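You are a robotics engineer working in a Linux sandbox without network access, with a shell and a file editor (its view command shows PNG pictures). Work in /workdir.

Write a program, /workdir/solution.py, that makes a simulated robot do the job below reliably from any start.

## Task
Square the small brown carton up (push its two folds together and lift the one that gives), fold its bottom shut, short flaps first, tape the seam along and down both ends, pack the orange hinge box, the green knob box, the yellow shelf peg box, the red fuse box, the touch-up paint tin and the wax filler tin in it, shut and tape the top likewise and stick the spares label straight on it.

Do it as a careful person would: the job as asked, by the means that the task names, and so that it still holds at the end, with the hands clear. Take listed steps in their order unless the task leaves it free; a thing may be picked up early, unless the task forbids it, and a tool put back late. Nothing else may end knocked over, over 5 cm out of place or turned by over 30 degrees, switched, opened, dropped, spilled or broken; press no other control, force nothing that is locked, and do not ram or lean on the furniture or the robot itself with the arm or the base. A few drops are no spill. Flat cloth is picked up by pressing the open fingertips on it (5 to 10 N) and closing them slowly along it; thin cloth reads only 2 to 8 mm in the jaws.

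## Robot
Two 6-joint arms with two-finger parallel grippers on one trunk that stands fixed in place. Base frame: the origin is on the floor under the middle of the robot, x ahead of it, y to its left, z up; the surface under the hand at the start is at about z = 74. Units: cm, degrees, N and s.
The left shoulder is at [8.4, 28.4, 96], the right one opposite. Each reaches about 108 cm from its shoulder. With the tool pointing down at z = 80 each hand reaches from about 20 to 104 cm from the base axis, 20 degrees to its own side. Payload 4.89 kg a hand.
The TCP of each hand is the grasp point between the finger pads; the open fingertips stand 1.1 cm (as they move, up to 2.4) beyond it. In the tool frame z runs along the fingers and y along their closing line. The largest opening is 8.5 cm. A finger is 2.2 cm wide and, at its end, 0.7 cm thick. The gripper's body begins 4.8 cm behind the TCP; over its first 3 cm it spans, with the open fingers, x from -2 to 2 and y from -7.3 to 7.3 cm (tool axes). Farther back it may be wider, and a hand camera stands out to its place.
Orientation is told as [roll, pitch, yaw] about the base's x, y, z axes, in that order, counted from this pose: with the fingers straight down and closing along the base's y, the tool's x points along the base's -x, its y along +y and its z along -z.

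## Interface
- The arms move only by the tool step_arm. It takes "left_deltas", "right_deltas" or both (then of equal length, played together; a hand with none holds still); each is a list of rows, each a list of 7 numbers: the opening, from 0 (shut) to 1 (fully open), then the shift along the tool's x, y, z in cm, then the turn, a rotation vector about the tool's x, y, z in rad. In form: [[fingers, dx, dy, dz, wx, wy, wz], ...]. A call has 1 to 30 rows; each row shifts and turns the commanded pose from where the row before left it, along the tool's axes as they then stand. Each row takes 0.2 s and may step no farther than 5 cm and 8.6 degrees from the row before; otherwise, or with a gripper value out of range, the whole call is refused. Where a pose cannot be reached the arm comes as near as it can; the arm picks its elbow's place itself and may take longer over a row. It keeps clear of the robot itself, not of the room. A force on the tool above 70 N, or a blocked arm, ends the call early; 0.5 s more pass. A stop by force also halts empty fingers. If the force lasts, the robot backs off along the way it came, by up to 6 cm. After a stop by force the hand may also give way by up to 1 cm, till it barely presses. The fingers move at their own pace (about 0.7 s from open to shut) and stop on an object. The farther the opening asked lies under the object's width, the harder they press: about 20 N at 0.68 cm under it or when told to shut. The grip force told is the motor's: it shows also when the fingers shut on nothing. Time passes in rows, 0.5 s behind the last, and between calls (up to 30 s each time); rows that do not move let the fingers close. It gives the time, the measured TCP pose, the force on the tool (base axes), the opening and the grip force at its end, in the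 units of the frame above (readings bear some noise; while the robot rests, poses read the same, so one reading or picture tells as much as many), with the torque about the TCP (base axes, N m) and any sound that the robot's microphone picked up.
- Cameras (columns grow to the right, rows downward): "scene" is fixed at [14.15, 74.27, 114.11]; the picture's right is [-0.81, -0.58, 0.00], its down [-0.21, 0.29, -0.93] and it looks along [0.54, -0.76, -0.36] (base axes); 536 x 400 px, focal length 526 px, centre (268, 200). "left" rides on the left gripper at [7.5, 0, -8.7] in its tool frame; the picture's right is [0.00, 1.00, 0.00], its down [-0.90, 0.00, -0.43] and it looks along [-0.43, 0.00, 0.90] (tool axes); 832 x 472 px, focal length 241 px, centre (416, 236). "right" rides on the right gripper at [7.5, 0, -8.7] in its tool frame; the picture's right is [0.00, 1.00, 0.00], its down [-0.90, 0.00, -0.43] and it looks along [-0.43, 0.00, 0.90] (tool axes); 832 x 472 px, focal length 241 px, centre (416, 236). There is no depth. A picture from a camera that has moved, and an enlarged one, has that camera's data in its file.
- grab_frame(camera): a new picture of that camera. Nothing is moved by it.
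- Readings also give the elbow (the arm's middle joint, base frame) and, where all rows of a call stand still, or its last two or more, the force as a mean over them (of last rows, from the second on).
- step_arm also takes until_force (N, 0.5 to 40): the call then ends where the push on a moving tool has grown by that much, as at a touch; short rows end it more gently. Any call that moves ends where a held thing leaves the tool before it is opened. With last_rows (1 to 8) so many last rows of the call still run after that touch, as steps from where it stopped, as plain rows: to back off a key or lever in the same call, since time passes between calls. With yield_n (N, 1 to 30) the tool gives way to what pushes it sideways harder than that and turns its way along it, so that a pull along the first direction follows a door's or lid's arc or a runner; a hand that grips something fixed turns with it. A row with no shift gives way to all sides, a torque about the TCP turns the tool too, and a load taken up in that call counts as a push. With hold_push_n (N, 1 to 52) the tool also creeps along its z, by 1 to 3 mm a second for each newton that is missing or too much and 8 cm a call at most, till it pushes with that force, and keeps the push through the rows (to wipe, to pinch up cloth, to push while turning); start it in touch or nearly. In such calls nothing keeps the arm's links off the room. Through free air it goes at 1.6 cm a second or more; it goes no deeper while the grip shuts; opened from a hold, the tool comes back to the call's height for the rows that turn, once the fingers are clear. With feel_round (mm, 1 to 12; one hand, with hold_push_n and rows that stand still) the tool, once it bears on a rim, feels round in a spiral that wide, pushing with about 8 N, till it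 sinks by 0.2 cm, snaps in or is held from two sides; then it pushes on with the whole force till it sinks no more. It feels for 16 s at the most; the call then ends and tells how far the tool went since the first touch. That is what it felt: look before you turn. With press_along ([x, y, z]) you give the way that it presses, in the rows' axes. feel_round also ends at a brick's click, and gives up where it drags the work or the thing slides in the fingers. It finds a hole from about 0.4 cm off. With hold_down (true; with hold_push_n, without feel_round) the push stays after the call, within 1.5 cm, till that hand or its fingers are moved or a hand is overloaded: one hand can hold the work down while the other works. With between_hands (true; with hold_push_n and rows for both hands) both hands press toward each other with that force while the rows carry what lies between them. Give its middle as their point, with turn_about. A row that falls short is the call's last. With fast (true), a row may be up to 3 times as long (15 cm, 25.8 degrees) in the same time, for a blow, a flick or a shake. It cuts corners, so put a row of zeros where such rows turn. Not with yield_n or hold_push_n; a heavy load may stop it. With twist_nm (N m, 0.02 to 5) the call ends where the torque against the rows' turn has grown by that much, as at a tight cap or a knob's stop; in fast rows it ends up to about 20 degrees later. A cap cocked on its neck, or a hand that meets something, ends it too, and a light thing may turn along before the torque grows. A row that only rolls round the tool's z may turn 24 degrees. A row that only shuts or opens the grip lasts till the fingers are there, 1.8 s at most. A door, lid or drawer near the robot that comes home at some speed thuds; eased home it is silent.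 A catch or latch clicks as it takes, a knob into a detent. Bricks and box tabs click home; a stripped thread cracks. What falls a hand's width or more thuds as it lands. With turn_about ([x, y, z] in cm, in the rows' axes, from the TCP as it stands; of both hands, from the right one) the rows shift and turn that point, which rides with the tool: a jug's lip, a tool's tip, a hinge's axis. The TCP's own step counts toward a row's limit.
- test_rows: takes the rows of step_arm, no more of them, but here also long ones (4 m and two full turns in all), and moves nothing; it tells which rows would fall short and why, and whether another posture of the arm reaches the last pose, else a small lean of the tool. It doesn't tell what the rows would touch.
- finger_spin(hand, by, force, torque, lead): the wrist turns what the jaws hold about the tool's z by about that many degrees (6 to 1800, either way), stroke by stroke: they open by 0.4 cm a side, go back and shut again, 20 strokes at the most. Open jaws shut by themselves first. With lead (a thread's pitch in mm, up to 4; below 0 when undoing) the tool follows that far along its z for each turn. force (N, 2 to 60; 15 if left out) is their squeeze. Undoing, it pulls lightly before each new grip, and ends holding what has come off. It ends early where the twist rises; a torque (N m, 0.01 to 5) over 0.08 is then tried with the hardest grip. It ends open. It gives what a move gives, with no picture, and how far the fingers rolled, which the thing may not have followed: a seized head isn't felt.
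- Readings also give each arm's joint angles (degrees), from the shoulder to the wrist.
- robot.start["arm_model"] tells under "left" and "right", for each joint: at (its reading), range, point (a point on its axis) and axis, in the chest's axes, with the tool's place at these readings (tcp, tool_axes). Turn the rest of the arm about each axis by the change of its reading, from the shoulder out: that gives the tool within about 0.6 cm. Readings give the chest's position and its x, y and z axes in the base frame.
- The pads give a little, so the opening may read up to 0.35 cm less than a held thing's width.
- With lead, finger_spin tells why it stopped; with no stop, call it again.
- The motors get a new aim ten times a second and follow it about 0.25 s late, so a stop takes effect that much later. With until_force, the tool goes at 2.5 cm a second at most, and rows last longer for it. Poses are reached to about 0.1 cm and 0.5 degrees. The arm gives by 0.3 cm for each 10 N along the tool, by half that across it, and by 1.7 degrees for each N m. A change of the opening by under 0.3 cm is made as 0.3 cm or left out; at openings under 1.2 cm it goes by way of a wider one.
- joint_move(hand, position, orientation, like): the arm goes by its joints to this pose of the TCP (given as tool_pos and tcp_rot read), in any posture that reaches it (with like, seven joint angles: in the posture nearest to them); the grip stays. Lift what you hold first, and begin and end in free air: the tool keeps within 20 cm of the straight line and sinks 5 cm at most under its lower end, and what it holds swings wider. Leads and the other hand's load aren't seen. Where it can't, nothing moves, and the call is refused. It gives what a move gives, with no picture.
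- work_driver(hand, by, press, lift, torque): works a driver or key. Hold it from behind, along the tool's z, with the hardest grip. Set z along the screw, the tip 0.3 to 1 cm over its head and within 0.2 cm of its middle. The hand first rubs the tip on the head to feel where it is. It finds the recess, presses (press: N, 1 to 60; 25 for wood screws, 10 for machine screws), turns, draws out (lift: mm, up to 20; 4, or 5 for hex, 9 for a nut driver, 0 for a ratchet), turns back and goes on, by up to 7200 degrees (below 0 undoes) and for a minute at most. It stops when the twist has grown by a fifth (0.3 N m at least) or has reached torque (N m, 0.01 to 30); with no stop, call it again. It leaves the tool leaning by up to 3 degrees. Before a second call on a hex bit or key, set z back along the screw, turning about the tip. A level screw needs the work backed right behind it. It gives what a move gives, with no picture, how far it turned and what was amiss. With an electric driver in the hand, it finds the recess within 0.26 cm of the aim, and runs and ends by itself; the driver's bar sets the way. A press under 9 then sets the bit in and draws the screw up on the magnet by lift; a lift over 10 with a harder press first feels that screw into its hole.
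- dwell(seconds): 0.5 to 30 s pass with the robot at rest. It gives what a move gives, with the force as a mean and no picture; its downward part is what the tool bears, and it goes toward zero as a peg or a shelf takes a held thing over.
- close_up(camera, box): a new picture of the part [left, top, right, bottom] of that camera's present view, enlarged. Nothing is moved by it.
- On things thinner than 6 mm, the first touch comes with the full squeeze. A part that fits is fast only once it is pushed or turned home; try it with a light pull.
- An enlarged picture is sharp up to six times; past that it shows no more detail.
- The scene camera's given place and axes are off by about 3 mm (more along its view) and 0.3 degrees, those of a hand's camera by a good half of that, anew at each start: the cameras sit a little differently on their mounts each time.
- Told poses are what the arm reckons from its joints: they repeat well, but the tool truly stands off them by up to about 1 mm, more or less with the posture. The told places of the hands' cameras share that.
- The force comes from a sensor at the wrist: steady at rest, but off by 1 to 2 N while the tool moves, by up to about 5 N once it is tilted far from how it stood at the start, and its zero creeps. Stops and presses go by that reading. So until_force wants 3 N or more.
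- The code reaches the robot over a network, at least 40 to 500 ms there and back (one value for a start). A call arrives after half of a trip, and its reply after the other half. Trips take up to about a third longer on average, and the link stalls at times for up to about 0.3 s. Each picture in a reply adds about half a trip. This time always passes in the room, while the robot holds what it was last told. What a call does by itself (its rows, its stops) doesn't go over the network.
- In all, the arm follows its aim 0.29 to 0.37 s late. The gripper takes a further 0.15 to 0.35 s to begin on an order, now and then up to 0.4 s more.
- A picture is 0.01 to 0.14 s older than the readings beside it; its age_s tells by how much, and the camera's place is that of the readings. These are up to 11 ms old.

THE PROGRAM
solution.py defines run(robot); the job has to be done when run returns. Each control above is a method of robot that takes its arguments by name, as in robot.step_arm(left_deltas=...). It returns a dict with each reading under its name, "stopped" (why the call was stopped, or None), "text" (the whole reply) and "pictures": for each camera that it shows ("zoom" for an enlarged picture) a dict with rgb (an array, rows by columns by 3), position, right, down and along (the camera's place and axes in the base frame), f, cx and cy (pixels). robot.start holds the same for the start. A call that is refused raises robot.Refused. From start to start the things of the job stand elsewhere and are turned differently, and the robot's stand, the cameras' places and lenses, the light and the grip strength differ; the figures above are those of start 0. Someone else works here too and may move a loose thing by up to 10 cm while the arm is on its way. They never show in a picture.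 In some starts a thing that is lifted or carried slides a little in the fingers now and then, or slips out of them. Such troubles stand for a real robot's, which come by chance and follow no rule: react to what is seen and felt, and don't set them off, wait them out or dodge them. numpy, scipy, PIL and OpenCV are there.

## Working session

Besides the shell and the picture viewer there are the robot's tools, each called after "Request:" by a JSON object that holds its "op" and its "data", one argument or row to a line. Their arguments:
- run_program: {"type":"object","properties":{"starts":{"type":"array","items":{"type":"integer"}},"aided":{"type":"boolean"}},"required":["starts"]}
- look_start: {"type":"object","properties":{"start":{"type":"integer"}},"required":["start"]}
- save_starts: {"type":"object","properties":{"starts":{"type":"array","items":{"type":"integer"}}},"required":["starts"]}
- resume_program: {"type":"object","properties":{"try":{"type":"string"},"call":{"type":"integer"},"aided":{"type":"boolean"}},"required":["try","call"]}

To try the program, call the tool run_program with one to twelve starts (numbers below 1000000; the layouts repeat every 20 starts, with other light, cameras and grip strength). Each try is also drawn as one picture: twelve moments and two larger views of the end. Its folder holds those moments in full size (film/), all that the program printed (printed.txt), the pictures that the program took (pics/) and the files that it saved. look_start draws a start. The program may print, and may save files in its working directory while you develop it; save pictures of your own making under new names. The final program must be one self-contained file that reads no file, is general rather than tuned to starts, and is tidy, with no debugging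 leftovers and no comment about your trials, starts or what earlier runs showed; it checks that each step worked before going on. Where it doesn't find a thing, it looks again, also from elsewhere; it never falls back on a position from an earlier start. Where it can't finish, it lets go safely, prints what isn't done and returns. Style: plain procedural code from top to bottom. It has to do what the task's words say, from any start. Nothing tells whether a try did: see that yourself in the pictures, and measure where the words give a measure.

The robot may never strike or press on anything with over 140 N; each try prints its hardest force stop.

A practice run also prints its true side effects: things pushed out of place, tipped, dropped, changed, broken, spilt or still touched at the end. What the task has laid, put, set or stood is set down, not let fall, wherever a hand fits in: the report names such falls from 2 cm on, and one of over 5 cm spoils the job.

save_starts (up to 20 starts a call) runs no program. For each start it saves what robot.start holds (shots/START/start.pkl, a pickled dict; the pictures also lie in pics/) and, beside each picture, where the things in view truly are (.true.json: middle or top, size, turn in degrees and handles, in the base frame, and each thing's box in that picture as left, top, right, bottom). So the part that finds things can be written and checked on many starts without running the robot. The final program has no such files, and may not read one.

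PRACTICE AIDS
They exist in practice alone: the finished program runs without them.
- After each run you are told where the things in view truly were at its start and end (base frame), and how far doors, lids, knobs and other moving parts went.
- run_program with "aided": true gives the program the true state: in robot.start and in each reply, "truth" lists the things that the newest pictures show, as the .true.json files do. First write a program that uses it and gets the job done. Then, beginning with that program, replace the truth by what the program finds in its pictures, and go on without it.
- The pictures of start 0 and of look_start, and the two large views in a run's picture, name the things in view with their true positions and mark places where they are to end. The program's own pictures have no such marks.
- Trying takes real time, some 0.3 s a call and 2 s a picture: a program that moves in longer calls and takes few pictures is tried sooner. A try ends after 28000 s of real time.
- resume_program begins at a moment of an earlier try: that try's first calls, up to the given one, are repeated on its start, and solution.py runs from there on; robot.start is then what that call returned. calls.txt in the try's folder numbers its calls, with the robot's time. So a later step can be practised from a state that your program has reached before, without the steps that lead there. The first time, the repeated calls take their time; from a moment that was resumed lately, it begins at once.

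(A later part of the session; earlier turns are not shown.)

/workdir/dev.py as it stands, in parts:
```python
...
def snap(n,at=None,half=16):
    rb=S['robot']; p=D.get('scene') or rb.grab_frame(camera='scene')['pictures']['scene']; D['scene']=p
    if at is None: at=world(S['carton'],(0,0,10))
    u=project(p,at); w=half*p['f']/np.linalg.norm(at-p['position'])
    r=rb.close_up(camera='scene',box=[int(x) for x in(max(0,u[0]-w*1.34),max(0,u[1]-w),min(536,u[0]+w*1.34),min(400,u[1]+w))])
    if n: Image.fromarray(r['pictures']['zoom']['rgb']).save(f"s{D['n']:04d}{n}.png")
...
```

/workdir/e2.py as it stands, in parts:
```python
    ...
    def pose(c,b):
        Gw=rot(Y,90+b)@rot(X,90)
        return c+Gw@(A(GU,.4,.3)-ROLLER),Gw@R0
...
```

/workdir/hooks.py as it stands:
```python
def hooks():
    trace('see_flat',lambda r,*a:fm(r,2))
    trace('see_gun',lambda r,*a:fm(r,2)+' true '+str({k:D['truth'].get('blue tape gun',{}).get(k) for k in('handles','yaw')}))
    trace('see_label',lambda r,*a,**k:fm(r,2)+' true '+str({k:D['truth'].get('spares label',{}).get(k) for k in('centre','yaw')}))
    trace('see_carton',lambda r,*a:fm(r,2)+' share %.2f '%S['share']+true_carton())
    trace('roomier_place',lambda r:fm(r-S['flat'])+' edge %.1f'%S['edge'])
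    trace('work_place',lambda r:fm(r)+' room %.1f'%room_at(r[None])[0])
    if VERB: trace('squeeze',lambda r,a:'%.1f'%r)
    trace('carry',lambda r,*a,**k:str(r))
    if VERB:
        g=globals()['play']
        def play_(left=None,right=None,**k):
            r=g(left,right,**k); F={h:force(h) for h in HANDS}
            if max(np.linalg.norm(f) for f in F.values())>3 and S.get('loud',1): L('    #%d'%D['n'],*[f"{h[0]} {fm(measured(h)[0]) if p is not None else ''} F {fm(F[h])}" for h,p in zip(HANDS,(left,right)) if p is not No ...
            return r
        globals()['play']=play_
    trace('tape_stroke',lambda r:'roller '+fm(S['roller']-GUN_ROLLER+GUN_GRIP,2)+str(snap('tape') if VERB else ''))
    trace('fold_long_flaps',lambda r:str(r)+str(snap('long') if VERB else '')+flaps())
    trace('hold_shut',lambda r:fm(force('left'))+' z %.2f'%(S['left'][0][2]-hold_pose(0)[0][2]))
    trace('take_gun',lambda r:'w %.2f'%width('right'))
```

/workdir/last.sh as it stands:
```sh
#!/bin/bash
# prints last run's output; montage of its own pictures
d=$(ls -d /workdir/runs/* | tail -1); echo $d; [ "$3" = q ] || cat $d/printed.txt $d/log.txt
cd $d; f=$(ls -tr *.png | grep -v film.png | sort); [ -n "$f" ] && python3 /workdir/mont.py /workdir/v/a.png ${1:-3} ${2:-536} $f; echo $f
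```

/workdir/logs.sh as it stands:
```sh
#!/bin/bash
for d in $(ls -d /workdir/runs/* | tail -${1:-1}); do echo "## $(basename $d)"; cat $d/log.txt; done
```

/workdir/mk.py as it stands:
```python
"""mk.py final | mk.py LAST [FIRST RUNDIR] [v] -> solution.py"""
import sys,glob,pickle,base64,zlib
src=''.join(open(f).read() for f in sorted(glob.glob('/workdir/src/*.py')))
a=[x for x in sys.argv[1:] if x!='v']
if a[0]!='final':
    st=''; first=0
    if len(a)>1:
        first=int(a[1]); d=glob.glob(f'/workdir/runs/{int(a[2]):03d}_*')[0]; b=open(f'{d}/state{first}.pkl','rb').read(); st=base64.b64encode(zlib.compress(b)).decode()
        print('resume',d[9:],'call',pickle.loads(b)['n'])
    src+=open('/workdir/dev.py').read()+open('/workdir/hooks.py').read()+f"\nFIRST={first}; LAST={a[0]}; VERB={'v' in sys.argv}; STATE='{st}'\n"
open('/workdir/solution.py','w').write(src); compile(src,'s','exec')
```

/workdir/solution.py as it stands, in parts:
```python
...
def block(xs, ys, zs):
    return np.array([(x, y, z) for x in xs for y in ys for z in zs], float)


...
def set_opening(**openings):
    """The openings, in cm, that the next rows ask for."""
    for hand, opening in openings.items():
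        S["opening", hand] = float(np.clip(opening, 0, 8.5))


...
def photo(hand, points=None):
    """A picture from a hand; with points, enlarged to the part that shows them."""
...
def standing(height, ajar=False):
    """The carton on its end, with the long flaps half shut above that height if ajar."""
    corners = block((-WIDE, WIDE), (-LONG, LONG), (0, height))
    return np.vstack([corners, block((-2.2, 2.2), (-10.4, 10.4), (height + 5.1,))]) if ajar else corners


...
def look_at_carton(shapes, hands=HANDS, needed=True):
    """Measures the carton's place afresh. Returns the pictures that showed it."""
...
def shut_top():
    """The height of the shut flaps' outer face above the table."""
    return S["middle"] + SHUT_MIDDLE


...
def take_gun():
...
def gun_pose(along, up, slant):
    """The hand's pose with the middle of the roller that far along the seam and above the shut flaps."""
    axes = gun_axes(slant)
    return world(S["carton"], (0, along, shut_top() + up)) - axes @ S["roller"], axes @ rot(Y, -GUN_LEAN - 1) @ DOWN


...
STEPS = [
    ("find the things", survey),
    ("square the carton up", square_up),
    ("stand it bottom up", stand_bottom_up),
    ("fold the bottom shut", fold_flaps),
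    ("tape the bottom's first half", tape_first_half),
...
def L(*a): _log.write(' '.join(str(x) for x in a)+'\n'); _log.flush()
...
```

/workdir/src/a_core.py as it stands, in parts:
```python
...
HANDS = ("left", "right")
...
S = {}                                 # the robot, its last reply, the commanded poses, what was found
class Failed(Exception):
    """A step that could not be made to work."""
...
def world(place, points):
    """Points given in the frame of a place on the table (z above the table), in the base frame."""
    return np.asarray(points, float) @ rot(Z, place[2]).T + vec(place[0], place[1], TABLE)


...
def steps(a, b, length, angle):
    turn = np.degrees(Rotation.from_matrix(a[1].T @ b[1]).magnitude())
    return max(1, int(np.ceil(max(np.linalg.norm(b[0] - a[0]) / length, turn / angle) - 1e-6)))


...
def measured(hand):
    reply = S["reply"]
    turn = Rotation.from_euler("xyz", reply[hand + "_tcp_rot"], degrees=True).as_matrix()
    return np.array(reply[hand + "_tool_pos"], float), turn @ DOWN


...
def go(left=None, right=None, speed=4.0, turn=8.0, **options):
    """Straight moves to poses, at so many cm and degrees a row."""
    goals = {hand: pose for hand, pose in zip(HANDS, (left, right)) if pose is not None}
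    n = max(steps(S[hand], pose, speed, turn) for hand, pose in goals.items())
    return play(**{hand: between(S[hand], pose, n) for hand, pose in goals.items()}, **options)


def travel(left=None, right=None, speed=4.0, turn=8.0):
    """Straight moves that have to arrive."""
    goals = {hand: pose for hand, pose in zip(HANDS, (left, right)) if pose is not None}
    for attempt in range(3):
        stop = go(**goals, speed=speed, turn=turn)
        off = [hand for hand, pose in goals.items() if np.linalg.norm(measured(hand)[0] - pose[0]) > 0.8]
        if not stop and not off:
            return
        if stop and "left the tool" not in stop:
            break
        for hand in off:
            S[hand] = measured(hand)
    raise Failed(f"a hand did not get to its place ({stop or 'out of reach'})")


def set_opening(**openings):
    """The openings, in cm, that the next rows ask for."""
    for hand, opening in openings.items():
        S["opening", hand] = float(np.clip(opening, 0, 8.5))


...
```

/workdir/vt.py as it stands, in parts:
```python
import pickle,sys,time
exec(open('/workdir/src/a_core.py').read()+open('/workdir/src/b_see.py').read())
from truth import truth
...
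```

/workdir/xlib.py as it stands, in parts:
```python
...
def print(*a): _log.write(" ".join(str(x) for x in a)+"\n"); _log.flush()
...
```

Request:
{"op": "resume_program", "data": {
  "try": "043_start17",
  "call": 130,
  "aided": true
}}

```text
start 17: the program ran to its end; ended at 530 s after 97 calls; force stops 0; side effects: none; picture: runs/044_start17/film.png
truly, at the start (base frame, cm): small brown carton middle [74.6, 11.3, 74.2], turned -93.0 degrees; orange hinge box middle [59.4, 34.6, 75.8], turned -135.0 degrees; small brown carton inside top [70.2, 11.5, 81.6], turned -93.0 degrees; green knob box middle [56.2, 51.4, 75.8], turned -60.0 degrees; yellow shelf peg box middle [80.4, 45.7, 75.3], turned -167.0 degrees; red fuse box middle [72.5, 28.2, 75.4], turned -29.0 degrees; touch-up paint tin middle [80.1, 58.2, 76.0], turned 41.0 degrees; wax filler tin middle [84.5, 36.1, 75.2], turned -127.0 degrees; spares label middle [74.6, -36.1, 81.5], turned -83.0 degrees; small brown carton back bottom flap middle [65.2, -2.8, 75.1], turned to 0.0 degrees (shut 90.0, open 0.0); small brown carton right bottom flap middle [65.4, -6.0, 74.4], turned to -0.0 degrees (shut 90.0, open 0.0); small brown carton back wall middle [73.9, -3.2, 75.1], turned to 178.0 degrees (shut 90.0, open 0.0); blue tape gun middle [71.4, -19.8, 76.9], turned -14.0 degrees; small brown carton front bottom flap middle [65.9, 11.7, 74.2], turned to 0.0 degrees (shut 90.0, open 0.0); small brown carton left bottom flap middle [66.5, 14.9, 74.8], turned to 0.0 degrees (shut 90.0, open 0.0); small brown carton back top flap middle [82.7, -3.6, 75.1], turned to 0.0 degrees (shut 90.0, open 0.0)
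truly, at the end (base frame, cm): small brown carton middle [55.3, 7.1, 79.2], turned 90.0 degrees; orange hinge box middle [59.4, 34.6, 75.8], turned -135.0 degrees; green knob box middle [56.2, 51.4, 75.8], turned -60.0 degrees; yellow shelf peg box middle [80.4, 45.7, 75.3], turned -167.0 degrees; red fuse box middle [72.5, 28.2, 75.4], turned -29.0 degrees; touch-up paint tin middle [80.1, 58.2, 76.0], turned 41.0 degrees; wax filler tin middle [84.5, 36.1, 75.2], turned -127.0 degrees; spares label middle [74.6, -36.1, 81.5], turned -83.0 degrees; small brown carton left top flap middle [62.3, -3.7, 88.0], turned to 0.0 degrees (shut 90.0, open 0.0); small brown carton right top flap middle [62.2, 17.7, 88.0], turned to -0.0 degrees (shut 90.0, open 0.0); small brown carton left wall middle [62.8, -3.7, 79.7], turned to 91.0 degrees (shut 90.0, open 0.0); small brown carton right wall middle [62.7, 17.7, 79.7], turned to 91.0 degrees (shut 90.0, open 0.0); small brown carton back top flap middle [69.6, 6.9, 88.9], turned to 0.6 degrees (shut 90.0, open 0.0); small brown carton front top flap middle [54.9, 7.1, 88.0], turned to 1.3 degrees (shut 90.0, open 0.0); blue tape gun middle [71.4, -19.7, 76.9], turned -16.0 degrees; small brown carton left bottom flap middle [63.1, 0.0, 75.0], turned to 89.5 degrees (shut 90.0, open 0.0)
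truly, parts that move: small brown carton back bottom flap turns from 90 (shut) to 0 (open) degrees: 0 at the start, 0 to 90.3 on the way, 86.5 at the end; small brown carton right bottom flap turns from 90 (shut) to 0 (open) degrees: -0 at the start, -0 to 90 on the way, 89.5 at the end; small brown carton back wall turns from 90 (shut) to 0 (open) degrees: 178 at the start, 88.4 to 178 on the way, 89 at the end; small brown carton front bottom flap turns from 90 (shut) to 0 (open) degrees: 0 at the start, 0 to 90.3 on the way, 86.9 at the end; small brown carton left bottom flap turns from 90 (shut) to 0 (open) degrees: 0 at the start, 0 to 90 on the way, 89.5 at the end; small brown carton back top flap turns from 90 (shut) to 0 (open) degrees: 0 at the start, 0 to 1.1 on the way, 0.6 at the end; small brown carton right wall turns from 90 (shut) to 0 (open) degrees: 91.6 at the start, 91 to 91.6 on the way, 91 at the end; small brown carton left wall turns from 90 (shut) to 0 (open) degrees: 91.6 at the start, 91 to 91.6 on the way, 91 at the end
```

```bash
cd /workdir && ./logs.sh 1
```

```text
## 044_start17
== 5 turn the carton round (call 130, clock 281, real 159) 
   #131 right off 0.51 F 0.7,0.8,-0.9
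  #133 see_carton 62.90,7.53,-6.70 share 0.78 true c 55.6,8.2,86.4 y-96.0 t90 lbf=90 bbf=86 fbf=87 lw=91 rbf=90 bw=89 rw=91
   #134 right off 0.40 F 0.5,1.0,0.2
   #140 right off 0.37 F 0.7,0.2,-0.7
  #140 carry True
   #141 right off 0.46 F 0.9,1.0,0.8
  #143 see_carton 63.12,7.06,49.16 share 0.79 true c 58.4,1.3,86.4 y-40.0 t90 lbf=90 bbf=86 fbf=87 lw=91 rbf=90 bw=89 rw=91
   #144 right off 0.45 F -0.4,1.0,0.4
   #150 right off 0.39 F 1.7,1.0,-0.5
  #150 carry True
   #151 right off 0.49 F 0.4,0.3,0.3
  #153 see_carton 62.92,7.07,-49.50 share 0.82 true c 67.8,1.4,86.4 y40.0 t90 lbf=90 bbf=86 fbf=87 lw=91 rbf=90 bw=89 rw=91
   #154 right off 0.46 F 0.0,1.0,1.5
   #160 right off 0.42 F 0.2,1.2,-0.9
  #160 carry True
== 6 tape the bottom's second half (call 160, clock 364, real 238) 
   #161 right off 0.42 F 0.5,0.9,-0.4
   #162 right off 0.46 F -1.1,0.6,0.7
  #164 see_gun 61.93,-18.85,-15.52 true {'handles': [[61.9, -19.0, 76.9]], 'yaw': -15.0}
   #169 right off 0.49 F -1.2,0.4,-3.4
  #169 take_gun w 2.21
  #171 see_carton 63.08,6.83,-1.02 share 0.85 true c 70.6,6.9,86.4 y89.0 t90 lbf=90 bbf=86 fbf=87 lw=91 rbf=90 rw=91
   #172 right off 0.69 F -1.8,1.3,-2.1
  #173 hold_shut -0.6,-2.3,18.4 z -0.70
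   #174 right off 0.57 F -2.1,1.0,-1.9
   #175 right off 0.53 F -2.6,1.9,-2.6
   #176 stop: stopped in row 16 (right hand): the force on the tool change
   #180 stop: stopped in row 18 (right hand): the force on the tool change
  #182 hold_shut -1.6,1.0,15.8 z -0.70
  #198 tape_stroke roller 0.01,0.26,0.00
   #200 stop: stopped in row 4 (left hand): the held thing left the tool; 
   #204 stop: stopped in row 12 (right hand): the force on the tool change
== 7 stand it upright (call 206, clock 470, real 372) 
  #209 see_carton 63.16,7.08,-0.93 share 0.75 true c 70.7,7.0,86.4 y89.0 t90 lbf=90 bbf=86 fbf=87 lw=91 rbf=90 bw=89 rw=91
  #216 carry True
  #219 see_carton 62.85,7.05,-0.37 share 0.82 true c 63.0,7.1,74.2 y90.0 t0 lbf=90 bbf=86 lw=91 bw=89 rw=91 ltf=0 rtf=-0 btf=1
   #225 stop: stopped in row 3 (left hand): the held thing left the tool; 
  #227 carry True
== end (call 227, clock 529, real 427) {'left': (25, 'j3', 220), 'right': (34, 'j3', 220)}
```

View /workdir/runs/044_start17/film.png

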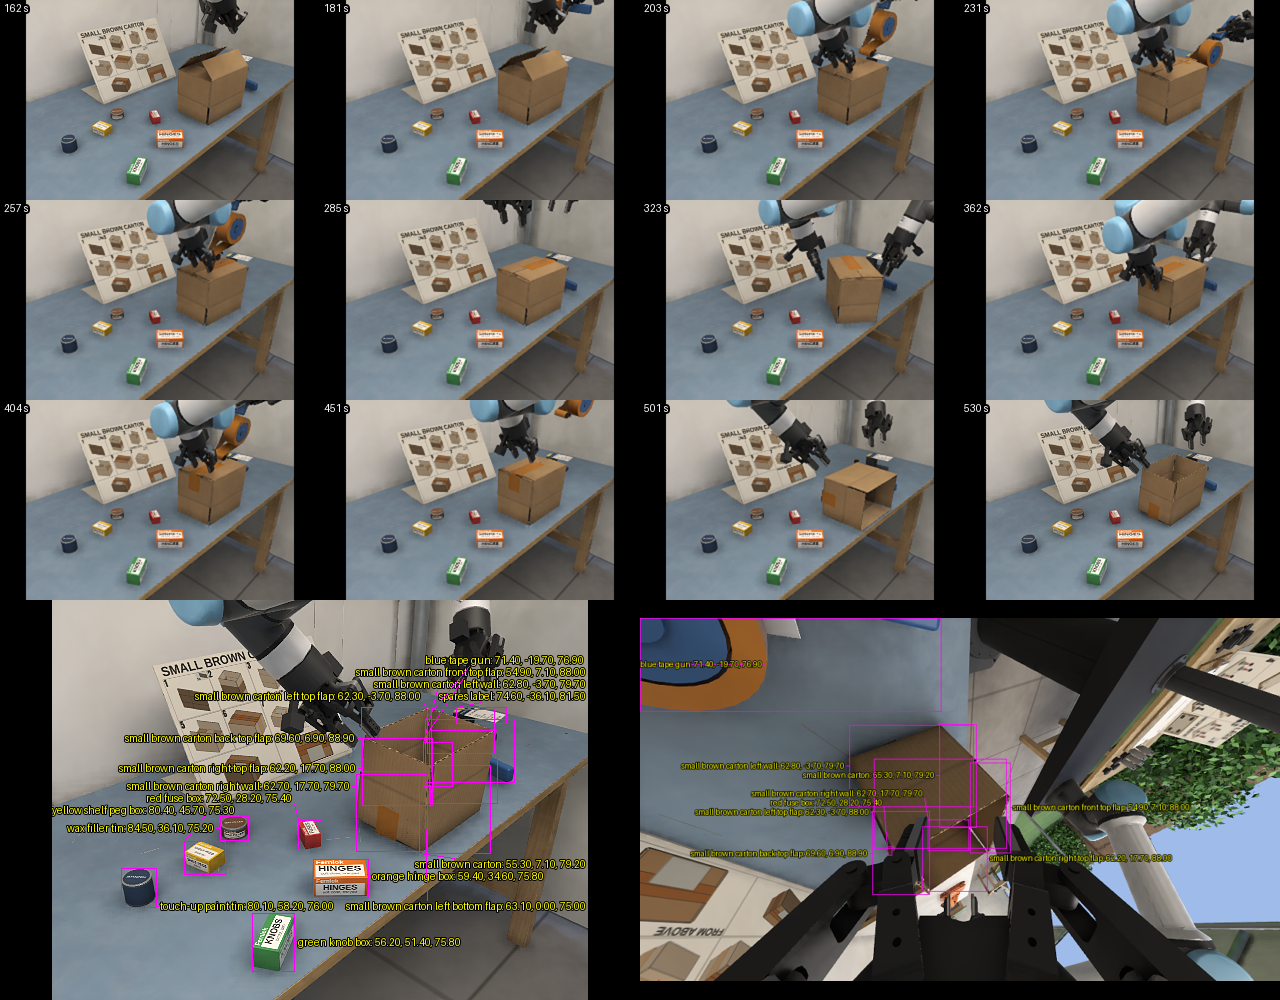

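```bash
cd /workdir && ls runs/044_start17/pics/*.png | xargs -n1 basename | tr '\n' ' '; cat mont.py
```

```text
169_left.png 170_right.png 180_left.png 181_right.png 191_left.png 192_right.png 205_right.png 213_left.png 253_left.png 254_right.png 265_left.png 266_right.png import sys
from PIL import Image
def mont(files,out,cols,w=None):
    ims=[Image.open(f).convert('RGB') for f in files]
    if w: ims=[i.resize((w,int(i.height*w/i.width)),Image.LANCZOS) for i in ims]
    W=max(i.width for i in ims);H=max(i.height for i in ims)
    M=Image.new('RGB',(W*cols,H*((len(ims)+cols-1)//cols)))
    for k,i in enumerate(ims): M.paste(i,((k%cols)*W,(k//cols)*H))
    M.save(out)
if __name__=='__main__':
    mont(sys.argv[4:],sys.argv[1],int(sys.argv[2]),int(sys.argv[3]))
```

```bash
cd /workdir && python3 - <<'E'
from PIL import Image
d='runs/044_start17/pics/'
M=Image.new('RGB',(4*330,330))
for k,f in enumerate(['169_left','170_right','253_left','254_right']):
    M.paste(Image.open(d+f+'.png').crop((306,70,526,290)).resize((330,330),Image.LANCZOS),(k*330,0))
M.save('v/a.png')
E
```

```text
(no output)
```

View /workdir/v/a.png

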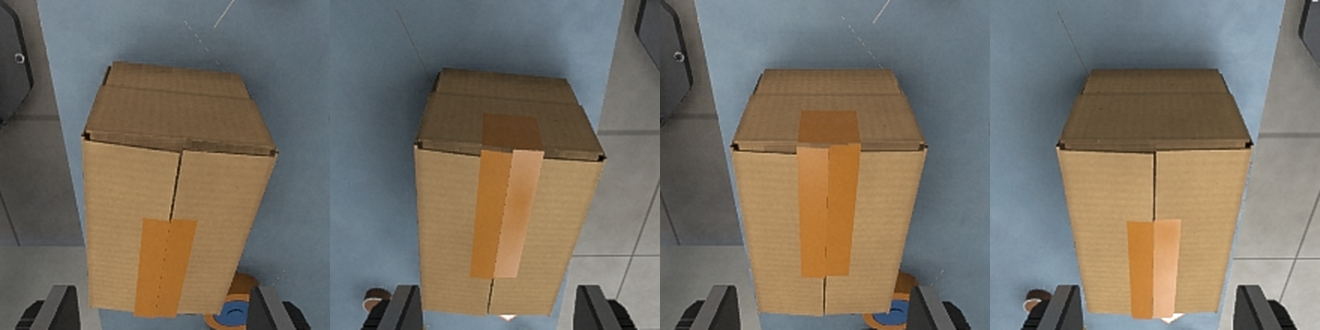

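```bash
cd /workdir && python3 - <<'E'
s=open('src/a_core.py').read()
old=s[s.index("def travel("):s.index("def set_opening")]
new='''def travel(left=None, right=None, speed=4.0, turn=8.0):
    """Straight moves that have to arrive. What the hands miss by is made good by their next move."""
    goals = {hand: pose for hand, pose in zip(HANDS, (left, right)) if pose is not None}
    for attempt in range(3):
        stop = go(**goals, speed=speed, turn=turn)
        for hand in goals:
            if steps(S[hand], measured(hand), 0.25, 0.7) > 1:
                S[hand] = measured(hand)
        if not stop and all(np.linalg.norm(S[hand][0] - pose[0]) < 0.8 for hand, pose in goals.items()):
            return
        if stop and "left the tool" not in stop:
            break
    raise Failed(f"a hand did not get to its place ({stop or 'out of reach'})")


'''
s=s.replace(old,new)
open('src/a_core.py','w').write(s)
s=open('hooks.py').read()
s+="""    if VERB:
        g2=globals()['play']
        def play2(left=None,right=None,**k):
            r=g2(left,right,**k)
            if D['n'] in SNAPS: snap('x',world(S['carton'],(0,-9,16)),13)
            return r
        globals()['play']=play2
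SNAPS=[186,191,195]
"""
open('hooks.py','w').write(s)
E
python3 mk.py 6 6 44 v
```

```text
resume runs/044_start17 call 160
```

Request:
{"op": "resume_program", "data": {
  "try": "044_start17",
  "call": 160,
  "aided": true
}}

```text
start 17: the program ran to its end; ended at 480 s after 56 calls; force stops 0; side effects: none; picture: runs/045_start17/film.png
truly, at the start (base frame, cm): small brown carton middle [74.6, 11.3, 74.2], turned -93.0 degrees; orange hinge box middle [59.4, 34.6, 75.8], turned -135.0 degrees; small brown carton inside top [70.2, 11.5, 81.6], turned -93.0 degrees; green knob box middle [56.2, 51.4, 75.8], turned -60.0 degrees; yellow shelf peg box middle [80.4, 45.7, 75.3], turned -167.0 degrees; red fuse box middle [72.5, 28.2, 75.4], turned -29.0 degrees; touch-up paint tin middle [80.1, 58.2, 76.0], turned 41.0 degrees; wax filler tin middle [84.5, 36.1, 75.2], turned -127.0 degrees; spares label middle [74.6, -36.1, 81.5], turned -83.0 degrees; small brown carton back bottom flap middle [65.2, -2.8, 75.1], turned to 0.0 degrees (shut 90.0, open 0.0); small brown carton right bottom flap middle [65.4, -6.0, 74.4], turned to -0.0 degrees (shut 90.0, open 0.0); small brown carton back wall middle [73.9, -3.2, 75.1], turned to 178.0 degrees (shut 90.0, open 0.0); blue tape gun middle [71.4, -19.8, 76.9], turned -14.0 degrees; small brown carton front bottom flap middle [65.9, 11.7, 74.2], turned to 0.0 degrees (shut 90.0, open 0.0); small brown carton left bottom flap middle [66.5, 14.9, 74.8], turned to 0.0 degrees (shut 90.0, open 0.0); small brown carton back top flap middle [82.7, -3.6, 75.1], turned to 0.0 degrees (shut 90.0, open 0.0)
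truly, at the end (base frame, cm): small brown carton middle [70.7, 7.3, 86.4], turned 90.0 degrees; orange hinge box middle [59.4, 34.6, 75.8], turned -135.0 degrees; small brown carton inside top [63.3, 7.2, 90.9], turned 90.0 degrees; green knob box middle [56.2, 51.4, 75.8], turned -60.0 degrees; yellow shelf peg box middle [80.4, 45.7, 75.3], turned -167.0 degrees; red fuse box middle [72.5, 28.2, 75.4], turned -29.0 degrees; touch-up paint tin middle [80.1, 58.2, 76.0], turned 41.0 degrees; wax filler tin middle [84.5, 36.1, 75.2], turned -127.0 degrees; spares label middle [74.6, -36.1, 81.5], turned -83.0 degrees; small brown carton right bottom flap middle [63.3, 14.1, 91.1], turned to 89.5 degrees (shut 90.0, open 0.0); small brown carton front bottom flap middle [67.0, 7.3, 91.7], turned to 86.9 degrees (shut 90.0, open 0.0); small brown carton back bottom flap middle [59.5, 6.9, 91.7], turned to 86.6 degrees (shut 90.0, open 0.0); small brown carton right wall middle [63.2, 17.8, 86.4], turned to 91.1 degrees (shut 90.0, open 0.0); small brown carton left bottom flap middle [63.2, 0.1, 91.1], turned to 89.5 degrees (shut 90.0, open 0.0); small brown carton back wall middle [55.8, 6.9, 86.4], turned to 88.9 degrees (shut 90.0, open 0.0); small brown carton left wall middle [63.3, -3.6, 86.4], turned to 91.1 degrees (shut 90.0, open 0.0)
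truly, parts that move: small brown carton back bottom flap turns from 90 (shut) to 0 (open) degrees: 0 at the start, 0 to 86.6 on the way, 86.6 at the end; small brown carton right bottom flap turns from 90 (shut) to 0 (open) degrees: -0 at the start, -0 to 89.5 on the way, 89.5 at the end; small brown carton back wall turns from 90 (shut) to 0 (open) degrees: 178 at the start, 88.8 to 178 on the way, 88.9 at the end; small brown carton front bottom flap turns from 90 (shut) to 0 (open) degrees: 0 at the start, 0 to 86.9 on the way, 86.9 at the end; small brown carton left bottom flap turns from 90 (shut) to 0 (open) degrees: 0 at the start, 0 to 89.5 on the way, 89.5 at the end; small brown carton back top flap turns from 90 (shut) to 0 (open) degrees: 0 at the start, 0 to 1.1 on the way, 1.1 at the end; small brown carton left wall turns from 90 (shut) to 0 (open) degrees: 91.2 at the start, 91.1 to 91.2 on the way, 91.1 at the end; small brown carton left top flap turns from 90 (shut) to 0 (open) degrees: 0 at the start, 0 to 0 on the way, 0 at the end
```

```bash
cd /workdir && ./last.sh 4 330 q >/dev/null; ./logs.sh 1
```

```text
## 045_start17
== 6 tape the bottom's second half (call 160, clock 364, real 70) 
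   #161 right off 0.42 F 0.5,0.9,-0.4
  #164 see_gun 61.95,-18.87,-15.46 true {'handles': [[61.9, -19.0, 76.9]], 'yaw': -15.0}
    #168 r 65.3,-19.8,81.1 F -1.7,-0.1,-5.0
    #169 r 65.4,-19.8,109.2 F -0.6,-0.4,-4.7
  #169 take_gun w 2.21
    #170 l 63.0,21.1,110.7 F 0.1,-0.1,-1.1
  #171 see_carton 63.06,6.86,-0.76 share 0.83 true c 70.6,6.9,86.4 y89.0 t90 lbf=90 lw=91 fbf=87 bbf=86 rbf=90 rw=91
    #172 l 63.3,13.8,100.9 F -0.4,0.1,0.1 r 62.4,-29.6,118.9 F -1.5,-0.1,-3.2
    #173 l 63.3,13.9,94.0 F -0.8,-2.2,17.5
  #173 hold_shut -0.8,-2.2,17.5 z -0.70
    #174 l  F -0.6,-2.5,18.0 r 62.5,-11.3,117.6 F -2.0,0.5,-3.6
    #175 l  F -1.0,-2.4,18.2 r 62.6,-8.3,113.7 F -2.5,-1.0,-3.5
   #176 stop: stopped in row 15 (right hand): the force on the tool change
    #177 r 62.5,-8.3,114.2 F 0.2,0.7,-0.7
    #179 r 62.4,-25.8,97.7 F 0.5,1.8,0.6
   #180 stop: stopped in row 16 (right hand): the force on the tool change
    #182 l 63.3,13.9,94.0 F 0.0,2.3,15.5
  #182 hold_shut 0.0,2.3,15.5 z -0.70
    #183 l  F -0.2,2.4,15.7 r 62.3,-24.8,95.6 F -0.5,0.0,0.3
    #184 l  F -0.1,2.5,15.3 r 62.3,-23.6,95.6 F 0.7,-6.4,-0.1
    #185 l  F 0.0,2.2,15.0 r 62.3,-23.5,97.0 F -0.3,-5.3,-2.0
    #186 l  F 0.0,2.9,15.4 r 62.3,-23.5,97.0 F -0.3,-7.7,-0.4
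    #189 l  F -0.2,2.5,15.6 r 62.3,-23.5,97.0 F -0.1,-4.3,-2.2
    #190 l  F 0.0,3.0,15.4 r 62.3,-23.5,97.0 F -0.1,-7.2,-0.5
    #191 l  F -0.3,2.9,15.5 r 62.3,-23.5,98.4 F 0.7,-5.5,-1.4
    #193 l  F -0.2,3.0,15.5 r 62.3,-23.5,98.4 F 0.5,-8.3,-0.2
    #194 l  F 0.0,2.8,15.7 r 62.3,-23.5,98.4 F 0.6,-5.0,-1.6
    #195 l  F -0.1,2.8,15.5 r 62.3,-23.5,98.4 F 0.4,-7.8,0.1
    #197 l  F -0.3,3.3,15.7 r 62.3,-23.4,99.8 F 0.6,-5.6,-1.0
    #198 l  F -0.1,1.9,15.6 r 62.4,-10.8,112.2 F 0.2,-0.8,-0.8
    #199 l  F 0.5,2.5,15.0 r 62.4,-10.8,111.8 F -0.1,-0.3,6.0
    #200 l  F 0.3,2.2,15.7 r 62.4,-9.4,111.8 F -0.3,-1.4,6.4
    #201 l  F 0.5,2.3,15.3 r 62.4,-7.6,111.8 F -0.3,-1.5,6.5
    #202 l  F 0.2,2.4,15.2 r 62.5,-5.5,111.8 F 0.3,-1.5,6.6
    #203 l  F 0.3,2.0,15.3 r 62.5,-3.5,111.8 F -0.7,-0.6,5.8
    #204 l  F 0.3,2.3,15.2 r 62.5,-1.5,111.8 F -0.3,-0.5,6.0
    #205 l  F 0.3,2.3,15.2 r 62.6,0.5,111.9 F 0.0,-1.0,3.7
    #206 l  F 0.6,2.3,14.9 r 62.5,0.5,111.8 F 0.0,-0.5,7.1
    #207 l  F 0.1,2.7,15.6 r 62.6,-1.0,114.8 F -0.1,0.8,0.1
  #207 tape_stroke roller 0.10,0.23,0.00None
    #209 l  F -0.6,2.8,16.1 r 62.2,-29.4,119.3 F -0.5,1.3,-0.3
   #210 stop: stopped in row 4 (left hand): the held thing left the tool; 
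   #214 stop: stopped in row 13 (right hand): the force on the tool change
    #214 r 65.2,-19.8,77.2 F 2.5,-0.3,4.1
    #215 r 65.2,-19.8,77.3 F 0.5,-0.9,3.8
    #216 r 65.4,-19.8,105.2 F 0.5,0.0,3.1
== end (call 216, clock 480, real 220) {'left': (60, 'j5', 181), 'right': (19, 'j6', 174)}
```

```bash
cd /workdir && python3 mont.py v/a.png 3 440 runs/045_start17/s0*.png runs/043_start17/s0*tape.png; ls runs/045_start17/s0*
```

```text
runs/045_start17/s0188x.png
runs/045_start17/s0192x.png
runs/045_start17/s0196x.png
runs/045_start17/s0208tape.png
```

View /workdir/v/a.png

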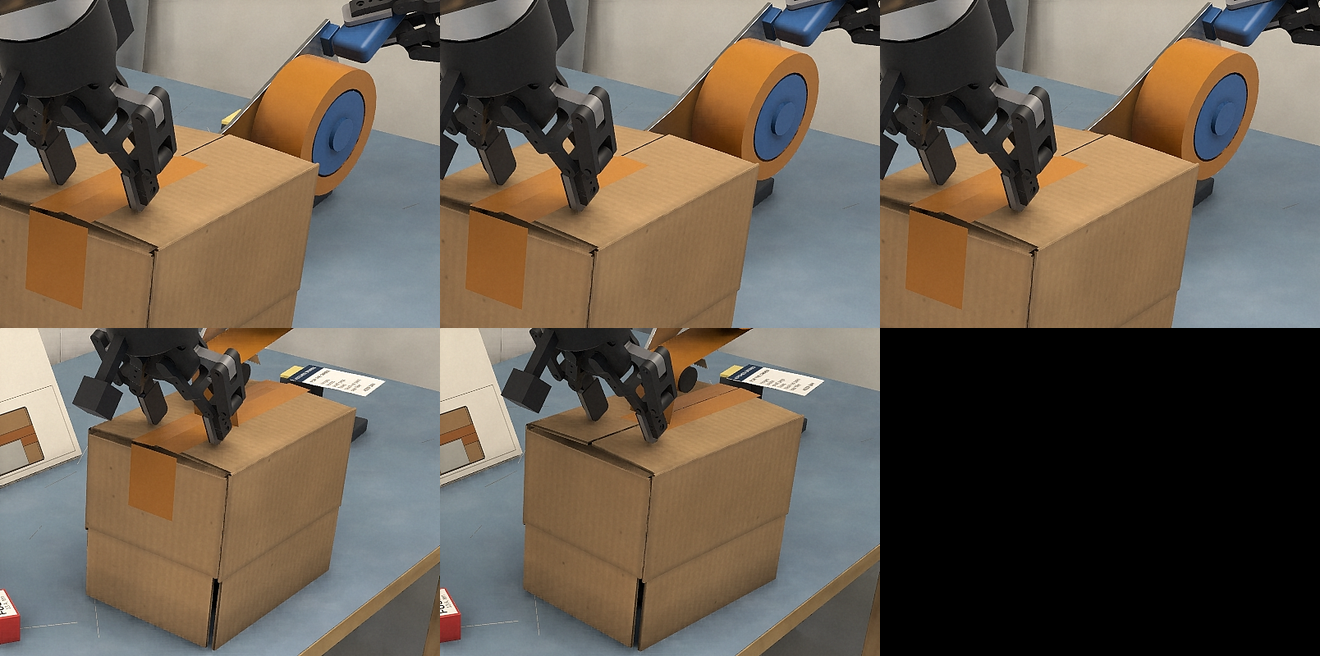

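```bash
cd /workdir && ls runs/044_start17/film runs/045_start17/film | tr '\n' ' '; python3 - <<'E'
from PIL import Image
import glob
a=sorted(glob.glob('runs/044_start17/film/*'));b=sorted(glob.glob('runs/045_start17/film/*'))
fs=[f for f in a if 'right' not in f][8:10]+[f for f in b if 'right' not in f][9:12]
M=Image.new('RGB',(5*260,260))
for k,f in enumerate(fs):
    i=Image.open(f); s=i.width/536; print(f,i.size)
    M.paste(i.crop([int(v*s) for v in(280,50,480,250)]).resize((260,260),Image.LANCZOS),(k*260,0))
M.save('v/a.png')
E
```

```text
runs/044_start17/film: 00_162s.png 01_181s.png 02_203s.png 03_231s.png 04_257s.png 05_285s.png 06_323s.png 07_362s.png 08_404s.png 09_451s.png 10_501s.png 11_530s.png  runs/045_start17/film: 00_279s.png 01_296s.png 02_312s.png 03_331s.png 04_350s.png 05_369s.png 06_392s.png 07_414s.png 08_423s.png 09_447s.png 10_472s.png 11_480s.png runs/044_start17/film/08_404s.png (640, 400)
runs/044_start17/film/09_451s.png (640, 400)
runs/045_start17/film/09_447s.png (640, 400)
runs/045_start17/film/10_472s.png (640, 400)
runs/045_start17/film/11_480s.png (640, 400)
```

View /workdir/v/a.png

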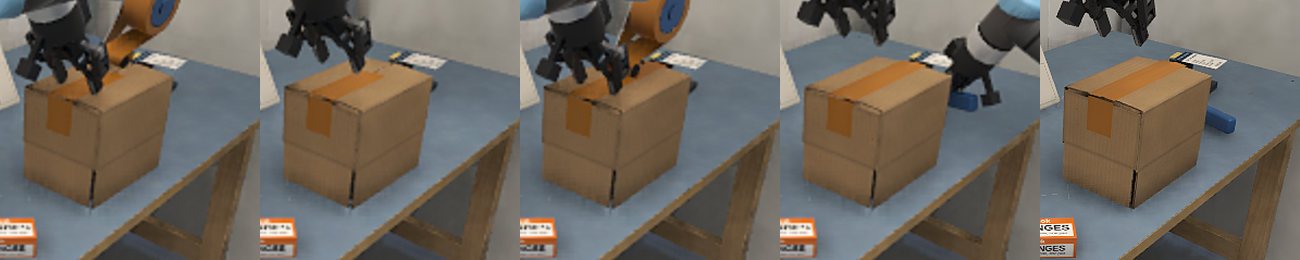

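```bash
cd /workdir && cat >> hooks.py <<'E'
E
python3 - <<'E'
s=open('/workdir/hooks.py').read()
s=s.replace("if D['n'] in SNAPS: snap('x',world(S['carton'],(0,-9,16)),13)","if D['n'] in SNAPS: snap('x',world(S['carton'],(0,-9,20)),13); L(D['truth'].get('blue tape gun'),S['reply']['right_tcp_rot'],S['reply']['right_moment'])")
s=s.replace("SNAPS=[186,191,195]","SNAPS=[184,195]")
open('/workdir/hooks.py','w').write(s)
E
python3 mk.py 6 6 44 v; sed -i 's/if steps(S\[hand\], measured(hand), 0.25, 0.7) > 1:/if steps(S[hand], measured(hand), 0.8, 7) > 1:/' solution.py
```

```text
resume runs/044_start17 call 160
```

Request:
{"op": "resume_program", "data": {
  "try": "044_start17",
  "call": 160,
  "aided": true
}}

```text
start 17: the program ran to its end; ended at 480 s after 56 calls; force stops 0; side effects: none; picture: runs/046_start17/film.png
truly, at the start (base frame, cm): small brown carton middle [74.6, 11.3, 74.2], turned -93.0 degrees; orange hinge box middle [59.4, 34.6, 75.8], turned -135.0 degrees; small brown carton inside top [70.2, 11.5, 81.6], turned -93.0 degrees; green knob box middle [56.2, 51.4, 75.8], turned -60.0 degrees; yellow shelf peg box middle [80.4, 45.7, 75.3], turned -167.0 degrees; red fuse box middle [72.5, 28.2, 75.4], turned -29.0 degrees; touch-up paint tin middle [80.1, 58.2, 76.0], turned 41.0 degrees; wax filler tin middle [84.5, 36.1, 75.2], turned -127.0 degrees; spares label middle [74.6, -36.1, 81.5], turned -83.0 degrees; small brown carton back bottom flap middle [65.2, -2.8, 75.1], turned to 0.0 degrees (shut 90.0, open 0.0); small brown carton right bottom flap middle [65.4, -6.0, 74.4], turned to -0.0 degrees (shut 90.0, open 0.0); small brown carton back wall middle [73.9, -3.2, 75.1], turned to 178.0 degrees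 (shut 90.0, open 0.0); blue tape gun middle [71.4, -19.8, 76.9], turned -14.0 degrees; small brown carton front bottom flap middle [65.9, 11.7, 74.2], turned to 0.0 degrees (shut 90.0, open 0.0); small brown carton left bottom flap middle [66.5, 14.9, 74.8], turned to 0.0 degrees (shut 90.0, open 0.0); small brown carton back top flap middle [82.7, -3.6, 75.1], turned to 0.0 degrees (shut 90.0, open 0.0)
truly, at the end (base frame, cm): small brown carton middle [70.7, 7.2, 86.4], turned 90.0 degrees; orange hinge box middle [59.4, 34.6, 75.8], turned -135.0 degrees; small brown carton inside top [63.3, 7.2, 90.9], turned 90.0 degrees; green knob box middle [56.2, 51.4, 75.8], turned -60.0 degrees; yellow shelf peg box middle [80.4, 45.7, 75.3], turned -167.0 degrees; red fuse box middle [72.5, 28.2, 75.4], turned -29.0 degrees; touch-up paint tin middle [80.1, 58.2, 76.0], turned 41.0 degrees; wax filler tin middle [84.5, 36.1, 75.2], turned -127.0 degrees; spares label middle [74.6, -36.1, 81.5], turned -83.0 degrees; small brown carton right bottom flap middle [63.3, 14.0, 91.1], turned to 89.5 degrees (shut 90.0, open 0.0); small brown carton front bottom flap middle [67.0, 7.2, 91.7], turned to 86.9 degrees (shut 90.0, open 0.0); small brown carton back bottom flap middle [59.5, 6.9, 91.7], turned to 86.5 degrees (shut 90.0, open 0.0); small brown carton right wall middle [63.2, 17.7, 86.4], turned to 91.1 degrees (shut 90.0, open 0.0); small brown carton left bottom flap middle [63.2, 0.1, 91.1], turned to 89.5 degrees (shut 90.0, open 0.0); small brown carton back wall middle [55.8, 6.9, 86.4], turned to 88.9 degrees (shut 90.0, open 0.0); small brown carton left wall middle [63.2, -3.6, 86.4], turned to 91.1 degrees (shut 90.0, open 0.0)
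truly, parts that move: small brown carton back bottom flap turns from 90 (shut) to 0 (open) degrees: 0 at the start, 0 to 86.5 on the way, 86.5 at the end; small brown carton right bottom flap turns from 90 (shut) to 0 (open) degrees: -0 at the start, -0 to 89.5 on the way, 89.5 at the end; small brown carton back wall turns from 90 (shut) to 0 (open) degrees: 178 at the start, 88.9 to 178 on the way, 88.9 at the end; small brown carton front bottom flap turns from 90 (shut) to 0 (open) degrees: 0 at the start, 0 to 86.9 on the way, 86.9 at the end; small brown carton left bottom flap turns from 90 (shut) to 0 (open) degrees: 0 at the start, 0 to 89.5 on the way, 89.5 at the end; small brown carton back top flap turns from 90 (shut) to 0 (open) degrees: 0 at the start, 0 to 0 on the way, 0 at the end; small brown carton right wall turns from 90 (shut) to 0 (open) degrees: 91.1 at the start, 91.1 to 91.1 on the way, 91.1 at the end; small brown carton left wall turns from 90 (shut) to 0 (open) degrees: 91.1 at the start, 91.1 to 91.1 on the way, 91.1 at the end
```

```bash
cd /workdir && ./logs.sh 1 | sed -n '12,50p'; python3 mont.py v/a.png 3 440 runs/046_start17/s0*.png
```

```text
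   #172 right off 0.76 F -1.5,1.8,-2.0
    #172 l 63.2,13.8,100.9 F -0.3,0.2,0.2 r 62.9,-30.0,118.8 F -1.5,0.9,-3.2
    #173 l 63.3,13.9,94.0 F -1.3,-1.9,18.1
  #173 hold_shut -1.3,-1.9,18.1 z -0.70
   #174 right off 0.63 F -2.0,1.0,-2.3
    #174 l  F -0.8,-2.5,17.5 r 63.0,-11.8,117.5 F -2.0,0.1,-3.5
   #175 right off 0.61 F -2.8,0.5,-2.2
    #175 l  F -0.9,-2.8,17.8 r 63.0,-8.7,113.8 F -2.8,-0.4,-3.4
   #176 stop: stopped in row 16 (right hand): the force on the tool change
    #178 r 62.2,-26.8,103.8 F 0.0,1.0,0.0
    #179 r 62.3,-25.9,97.8 F 1.1,1.2,0.2
   #180 stop: stopped in row 18 (right hand): the force on the tool change
    #182 l 63.3,13.9,94.0 F -0.3,2.4,14.7
  #182 hold_shut -0.3,2.4,14.7 z -0.70
    #183 l  F -0.2,1.4,14.4 r 62.3,-24.7,95.6 F -0.7,-0.2,-0.1
    #184 l  F -0.3,2.4,14.5 r 62.3,-23.5,95.7 F 0.2,-7.5,0.0
{'name': 'blue tape gun', 'centre': [63.3, -19.6, 90.8], 'size': [30.7, 12.5, 5.8], 'yaw': 78.0, 'tilt': 95, 'foot_top_z': [76.9, 104.8], 'handles': [[61.7, -26.2, 97.4]]} [-69.3, 27.3, 128.6] [-0.75, 0.18, -0.36]
    #187 l  F -0.4,2.1,14.6 r 62.3,-23.4,96.9 F 0.5,-5.7,-1.1
    #188 l  F -0.7,2.4,14.7 r 62.3,-23.5,98.3 F 0.2,-5.1,-1.0
    #189 l  F -0.3,2.6,14.6 r 62.3,-23.5,98.4 F 0.1,-6.9,-0.6
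    #190 l  F -0.6,3.3,14.9 r 62.3,-23.4,99.7 F 0.2,-6.4,-2.2
    #191 l  F 0.3,1.1,14.5 r 62.5,-10.9,112.2 F 0.8,-0.4,-1.0
    #192 l  F 0.1,2.0,14.2 r 62.5,-10.9,111.8 F 0.2,-0.8,5.9
    #193 l  F 0.5,2.1,14.2 r 62.4,-9.4,111.8 F 0.1,-1.7,8.2
    #194 l  F 0.2,2.2,14.2 r 62.5,-9.4,111.8 F -0.1,-0.2,5.5
    #195 l  F 0.1,1.9,14.1 r 62.5,-9.5,111.8 F -0.2,-0.2,4.6
{'name': 'blue tape gun', 'centre': [63.4, -9.6, 105.5], 'size': [30.7, 12.5, 5.8], 'yaw': 58.0, 'tilt': 99, 'foot_top_z': [88.8, 122.2], 'handles': [[61.9, -10.4, 114.9]]} [-26.4, 52.5, 157.5] [0.33, 0.08, -0.09]
    #197 l  F 0.2,2.1,14.1 r 62.5,-9.4,111.7 F -0.2,-2.2,8.0
    #198 l  F 0.3,2.0,14.1 r 62.5,-7.7,111.7 F -0.5,-0.9,7.3
    #199 l  F 0.0,2.0,13.8 r 62.6,-5.7,111.7 F -0.7,-0.9,8.1
    #200 l  F -0.1,2.0,14.4 r 62.6,-5.7,111.7 F -0.3,-0.2,5.3
    #201 l  F 0.5,2.2,14.1 r 62.6,-5.7,111.7 F -0.1,-1.0,7.5
    #202 l  F 0.1,2.1,14.2 r 62.6,-5.7,111.7 F -0.4,-1.1,7.7
    #203 l  F 0.0,1.7,14.1 r 62.6,-3.6,111.8 F -0.5,-1.2,5.5
    #204 l  F 0.3,1.8,14.1 r 62.6,-3.6,111.7 F 0.1,-1.5,6.3
    #205 l  F 0.1,2.0,14.2 r 62.7,-1.6,111.7 F 0.5,-0.8,7.2
    #206 l  F 0.3,1.7,13.7 r 62.7,0.4,111.7 F 0.0,-0.9,6.4
    #207 l  F -0.1,2.1,14.4 r 62.8,-1.1,114.8 F -0.2,0.0,0.4
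  #207 tape_stroke roller -0.03,0.26,0.00None
```

View /workdir/v/a.png

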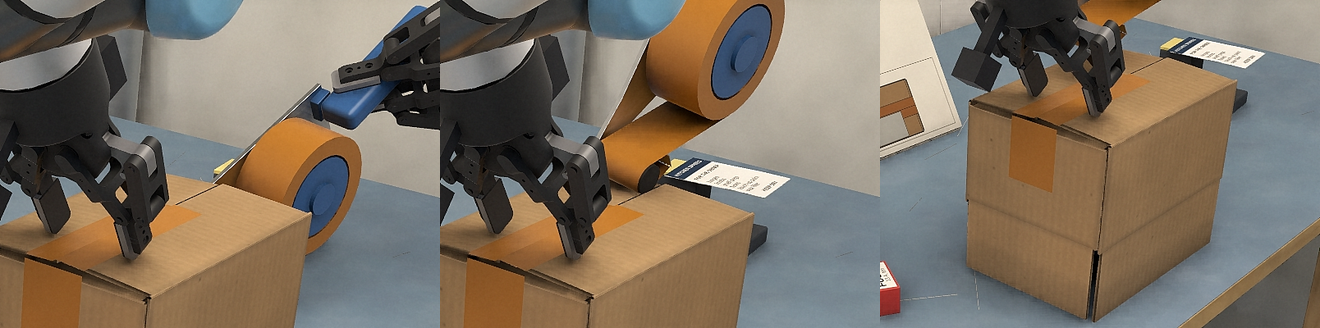

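```bash
cd /workdir
cat > tmp_exp.py <<'E'
def tape_second_half():
    take_gun()
    set_opening(left=8.5)
    look_at_carton([standing(shut_top())], ["left"])
    for pose in ((-20,15,45),(-18,8,20),(-14,10,35)):
        travel(right=gun_pose(*pose), speed=3, turn=6)
        c=world(S['carton'],(0,pose[0]-4,shut_top()+pose[1]+7))
        p=photo('left',c+block((-9,9),(-4,4),(-11,11))); L(D['truth'].get('blue tape gun'))
        Image.fromarray(p['rgb']).save(f"g{D['n']}.png")
    Image.fromarray(photo('right')['rgb']).save(f"g{D['n']}.png")
STEPS[6]=('x',tape_second_half)
E
python3 mk.py 6 6 44; cat tmp_exp.py >> solution.py
```

```text
resume runs/044_start17 call 160
```

Request:
{"op": "resume_program", "data": {
  "try": "044_start17",
  "call": 160,
  "aided": true
}}

```text
start 17: the program ran to its end; ended at 400 s after 18 calls; force stops 0; side effects: spares gun is still touched; picture: runs/047_start17/film.png
truly, at the start (base frame, cm): small brown carton middle [74.6, 11.3, 74.2], turned -93.0 degrees; orange hinge box middle [59.4, 34.6, 75.8], turned -135.0 degrees; small brown carton inside top [70.2, 11.5, 81.6], turned -93.0 degrees; green knob box middle [56.2, 51.4, 75.8], turned -60.0 degrees; yellow shelf peg box middle [80.4, 45.7, 75.3], turned -167.0 degrees; red fuse box middle [72.5, 28.2, 75.4], turned -29.0 degrees; touch-up paint tin middle [80.1, 58.2, 76.0], turned 41.0 degrees; wax filler tin middle [84.5, 36.1, 75.2], turned -127.0 degrees; spares label middle [74.6, -36.1, 81.5], turned -83.0 degrees; small brown carton back bottom flap middle [65.2, -2.8, 75.1], turned to 0.0 degrees (shut 90.0, open 0.0); small brown carton right bottom flap middle [65.4, -6.0, 74.4], turned to -0.0 degrees (shut 90.0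, open 0.0); small brown carton back wall middle [73.9, -3.2, 75.1], turned to 178.0 degrees (shut 90.0, open 0.0); blue tape gun middle [71.4, -19.8, 76.9], turned -14.0 degrees; small brown carton front bottom flap middle [65.9, 11.7, 74.2], turned to 0.0 degrees (shut 90.0, open 0.0); small brown carton left bottom flap middle [66.5, 14.9, 74.8], turned to 0.0 degrees (shut 90.0, open 0.0); small brown carton back top flap middle [82.7, -3.6, 75.1], turned to 0.0 degrees (shut 90.0, open 0.0)
truly, at the end (base frame, cm): small brown carton middle [70.6, 6.9, 86.4], turned 89.0 degrees; orange hinge box middle [59.4, 34.6, 75.8], turned -135.0 degrees; small brown carton inside top [63.2, 7.1, 90.9], turned 89.0 degrees; green knob box middle [56.2, 51.4, 75.8], turned -60.0 degrees; yellow shelf peg box middle [80.4, 45.7, 75.3], turned -167.0 degrees; red fuse box middle [72.5, 28.2, 75.4], turned -29.0 degrees; touch-up paint tin middle [80.1, 58.2, 76.0], turned 41.0 degrees; wax filler tin middle [84.5, 36.1, 75.2], turned -127.0 degrees; spares label middle [74.6, -36.1, 81.5], turned -83.0 degrees; blue tape gun middle [63.2, -19.2, 110.6], turned 73.0 degrees; small brown carton right bottom flap middle [63.3, 13.9, 91.1], turned to 89.5 degrees (shut 90.0, open 0.0); small brown carton front bottom flap middle [66.9, 7.0, 91.7], turned to 86.8 degrees (shut 90.0, open 0.0); small brown carton back bottom flap middle [59.4, 6.8, 91.7], turned to 86.4 degrees (shut 90.0, open 0.0); small brown carton right wall middle [63.3, 17.6, 86.4], turned to 91.1 degrees (shut 90.0, open 0.0); small brown carton left bottom flap middle [62.9, -0.1, 91.1], turned to 89.5 degrees (shut 90.0, open 0.0); small brown carton back wall middle [55.7, 6.9, 86.4], turned to 88.9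 degrees (shut 90.0, open 0.0)
truly, parts that move: small brown carton back bottom flap turns from 90 (shut) to 0 (open) degrees: 0 at the start, 0 to 86.4 on the way, 86.4 at the end; small brown carton right bottom flap turns from 90 (shut) to 0 (open) degrees: -0 at the start, -0 to 89.5 on the way, 89.5 at the end; small brown carton back wall turns from 90 (shut) to 0 (open) degrees: 178 at the start, 88.9 to 178 on the way, 88.9 at the end; small brown carton front bottom flap turns from 90 (shut) to 0 (open) degrees: 0 at the start, 0 to 86.8 on the way, 86.8 at the end; small brown carton left bottom flap turns from 90 (shut) to 0 (open) degrees: 0 at the start, 0 to 89.5 on the way, 89.5 at the end; small brown carton back top flap turns from 90 (shut) to 0 (open) degrees: 0 at the start, 0 to 0 on the way, 0 at the end; small brown carton right wall turns from 90 (shut) to 0 (open) degrees: 91.1 at the start, 91.1 to 91.1 on the way, 91.1 at the end; small brown carton left wall turns from 90 (shut) to 0 (open) degrees: 91.1 at the start, 91.1 to 91.1 on the way, 91.1 at the end
```

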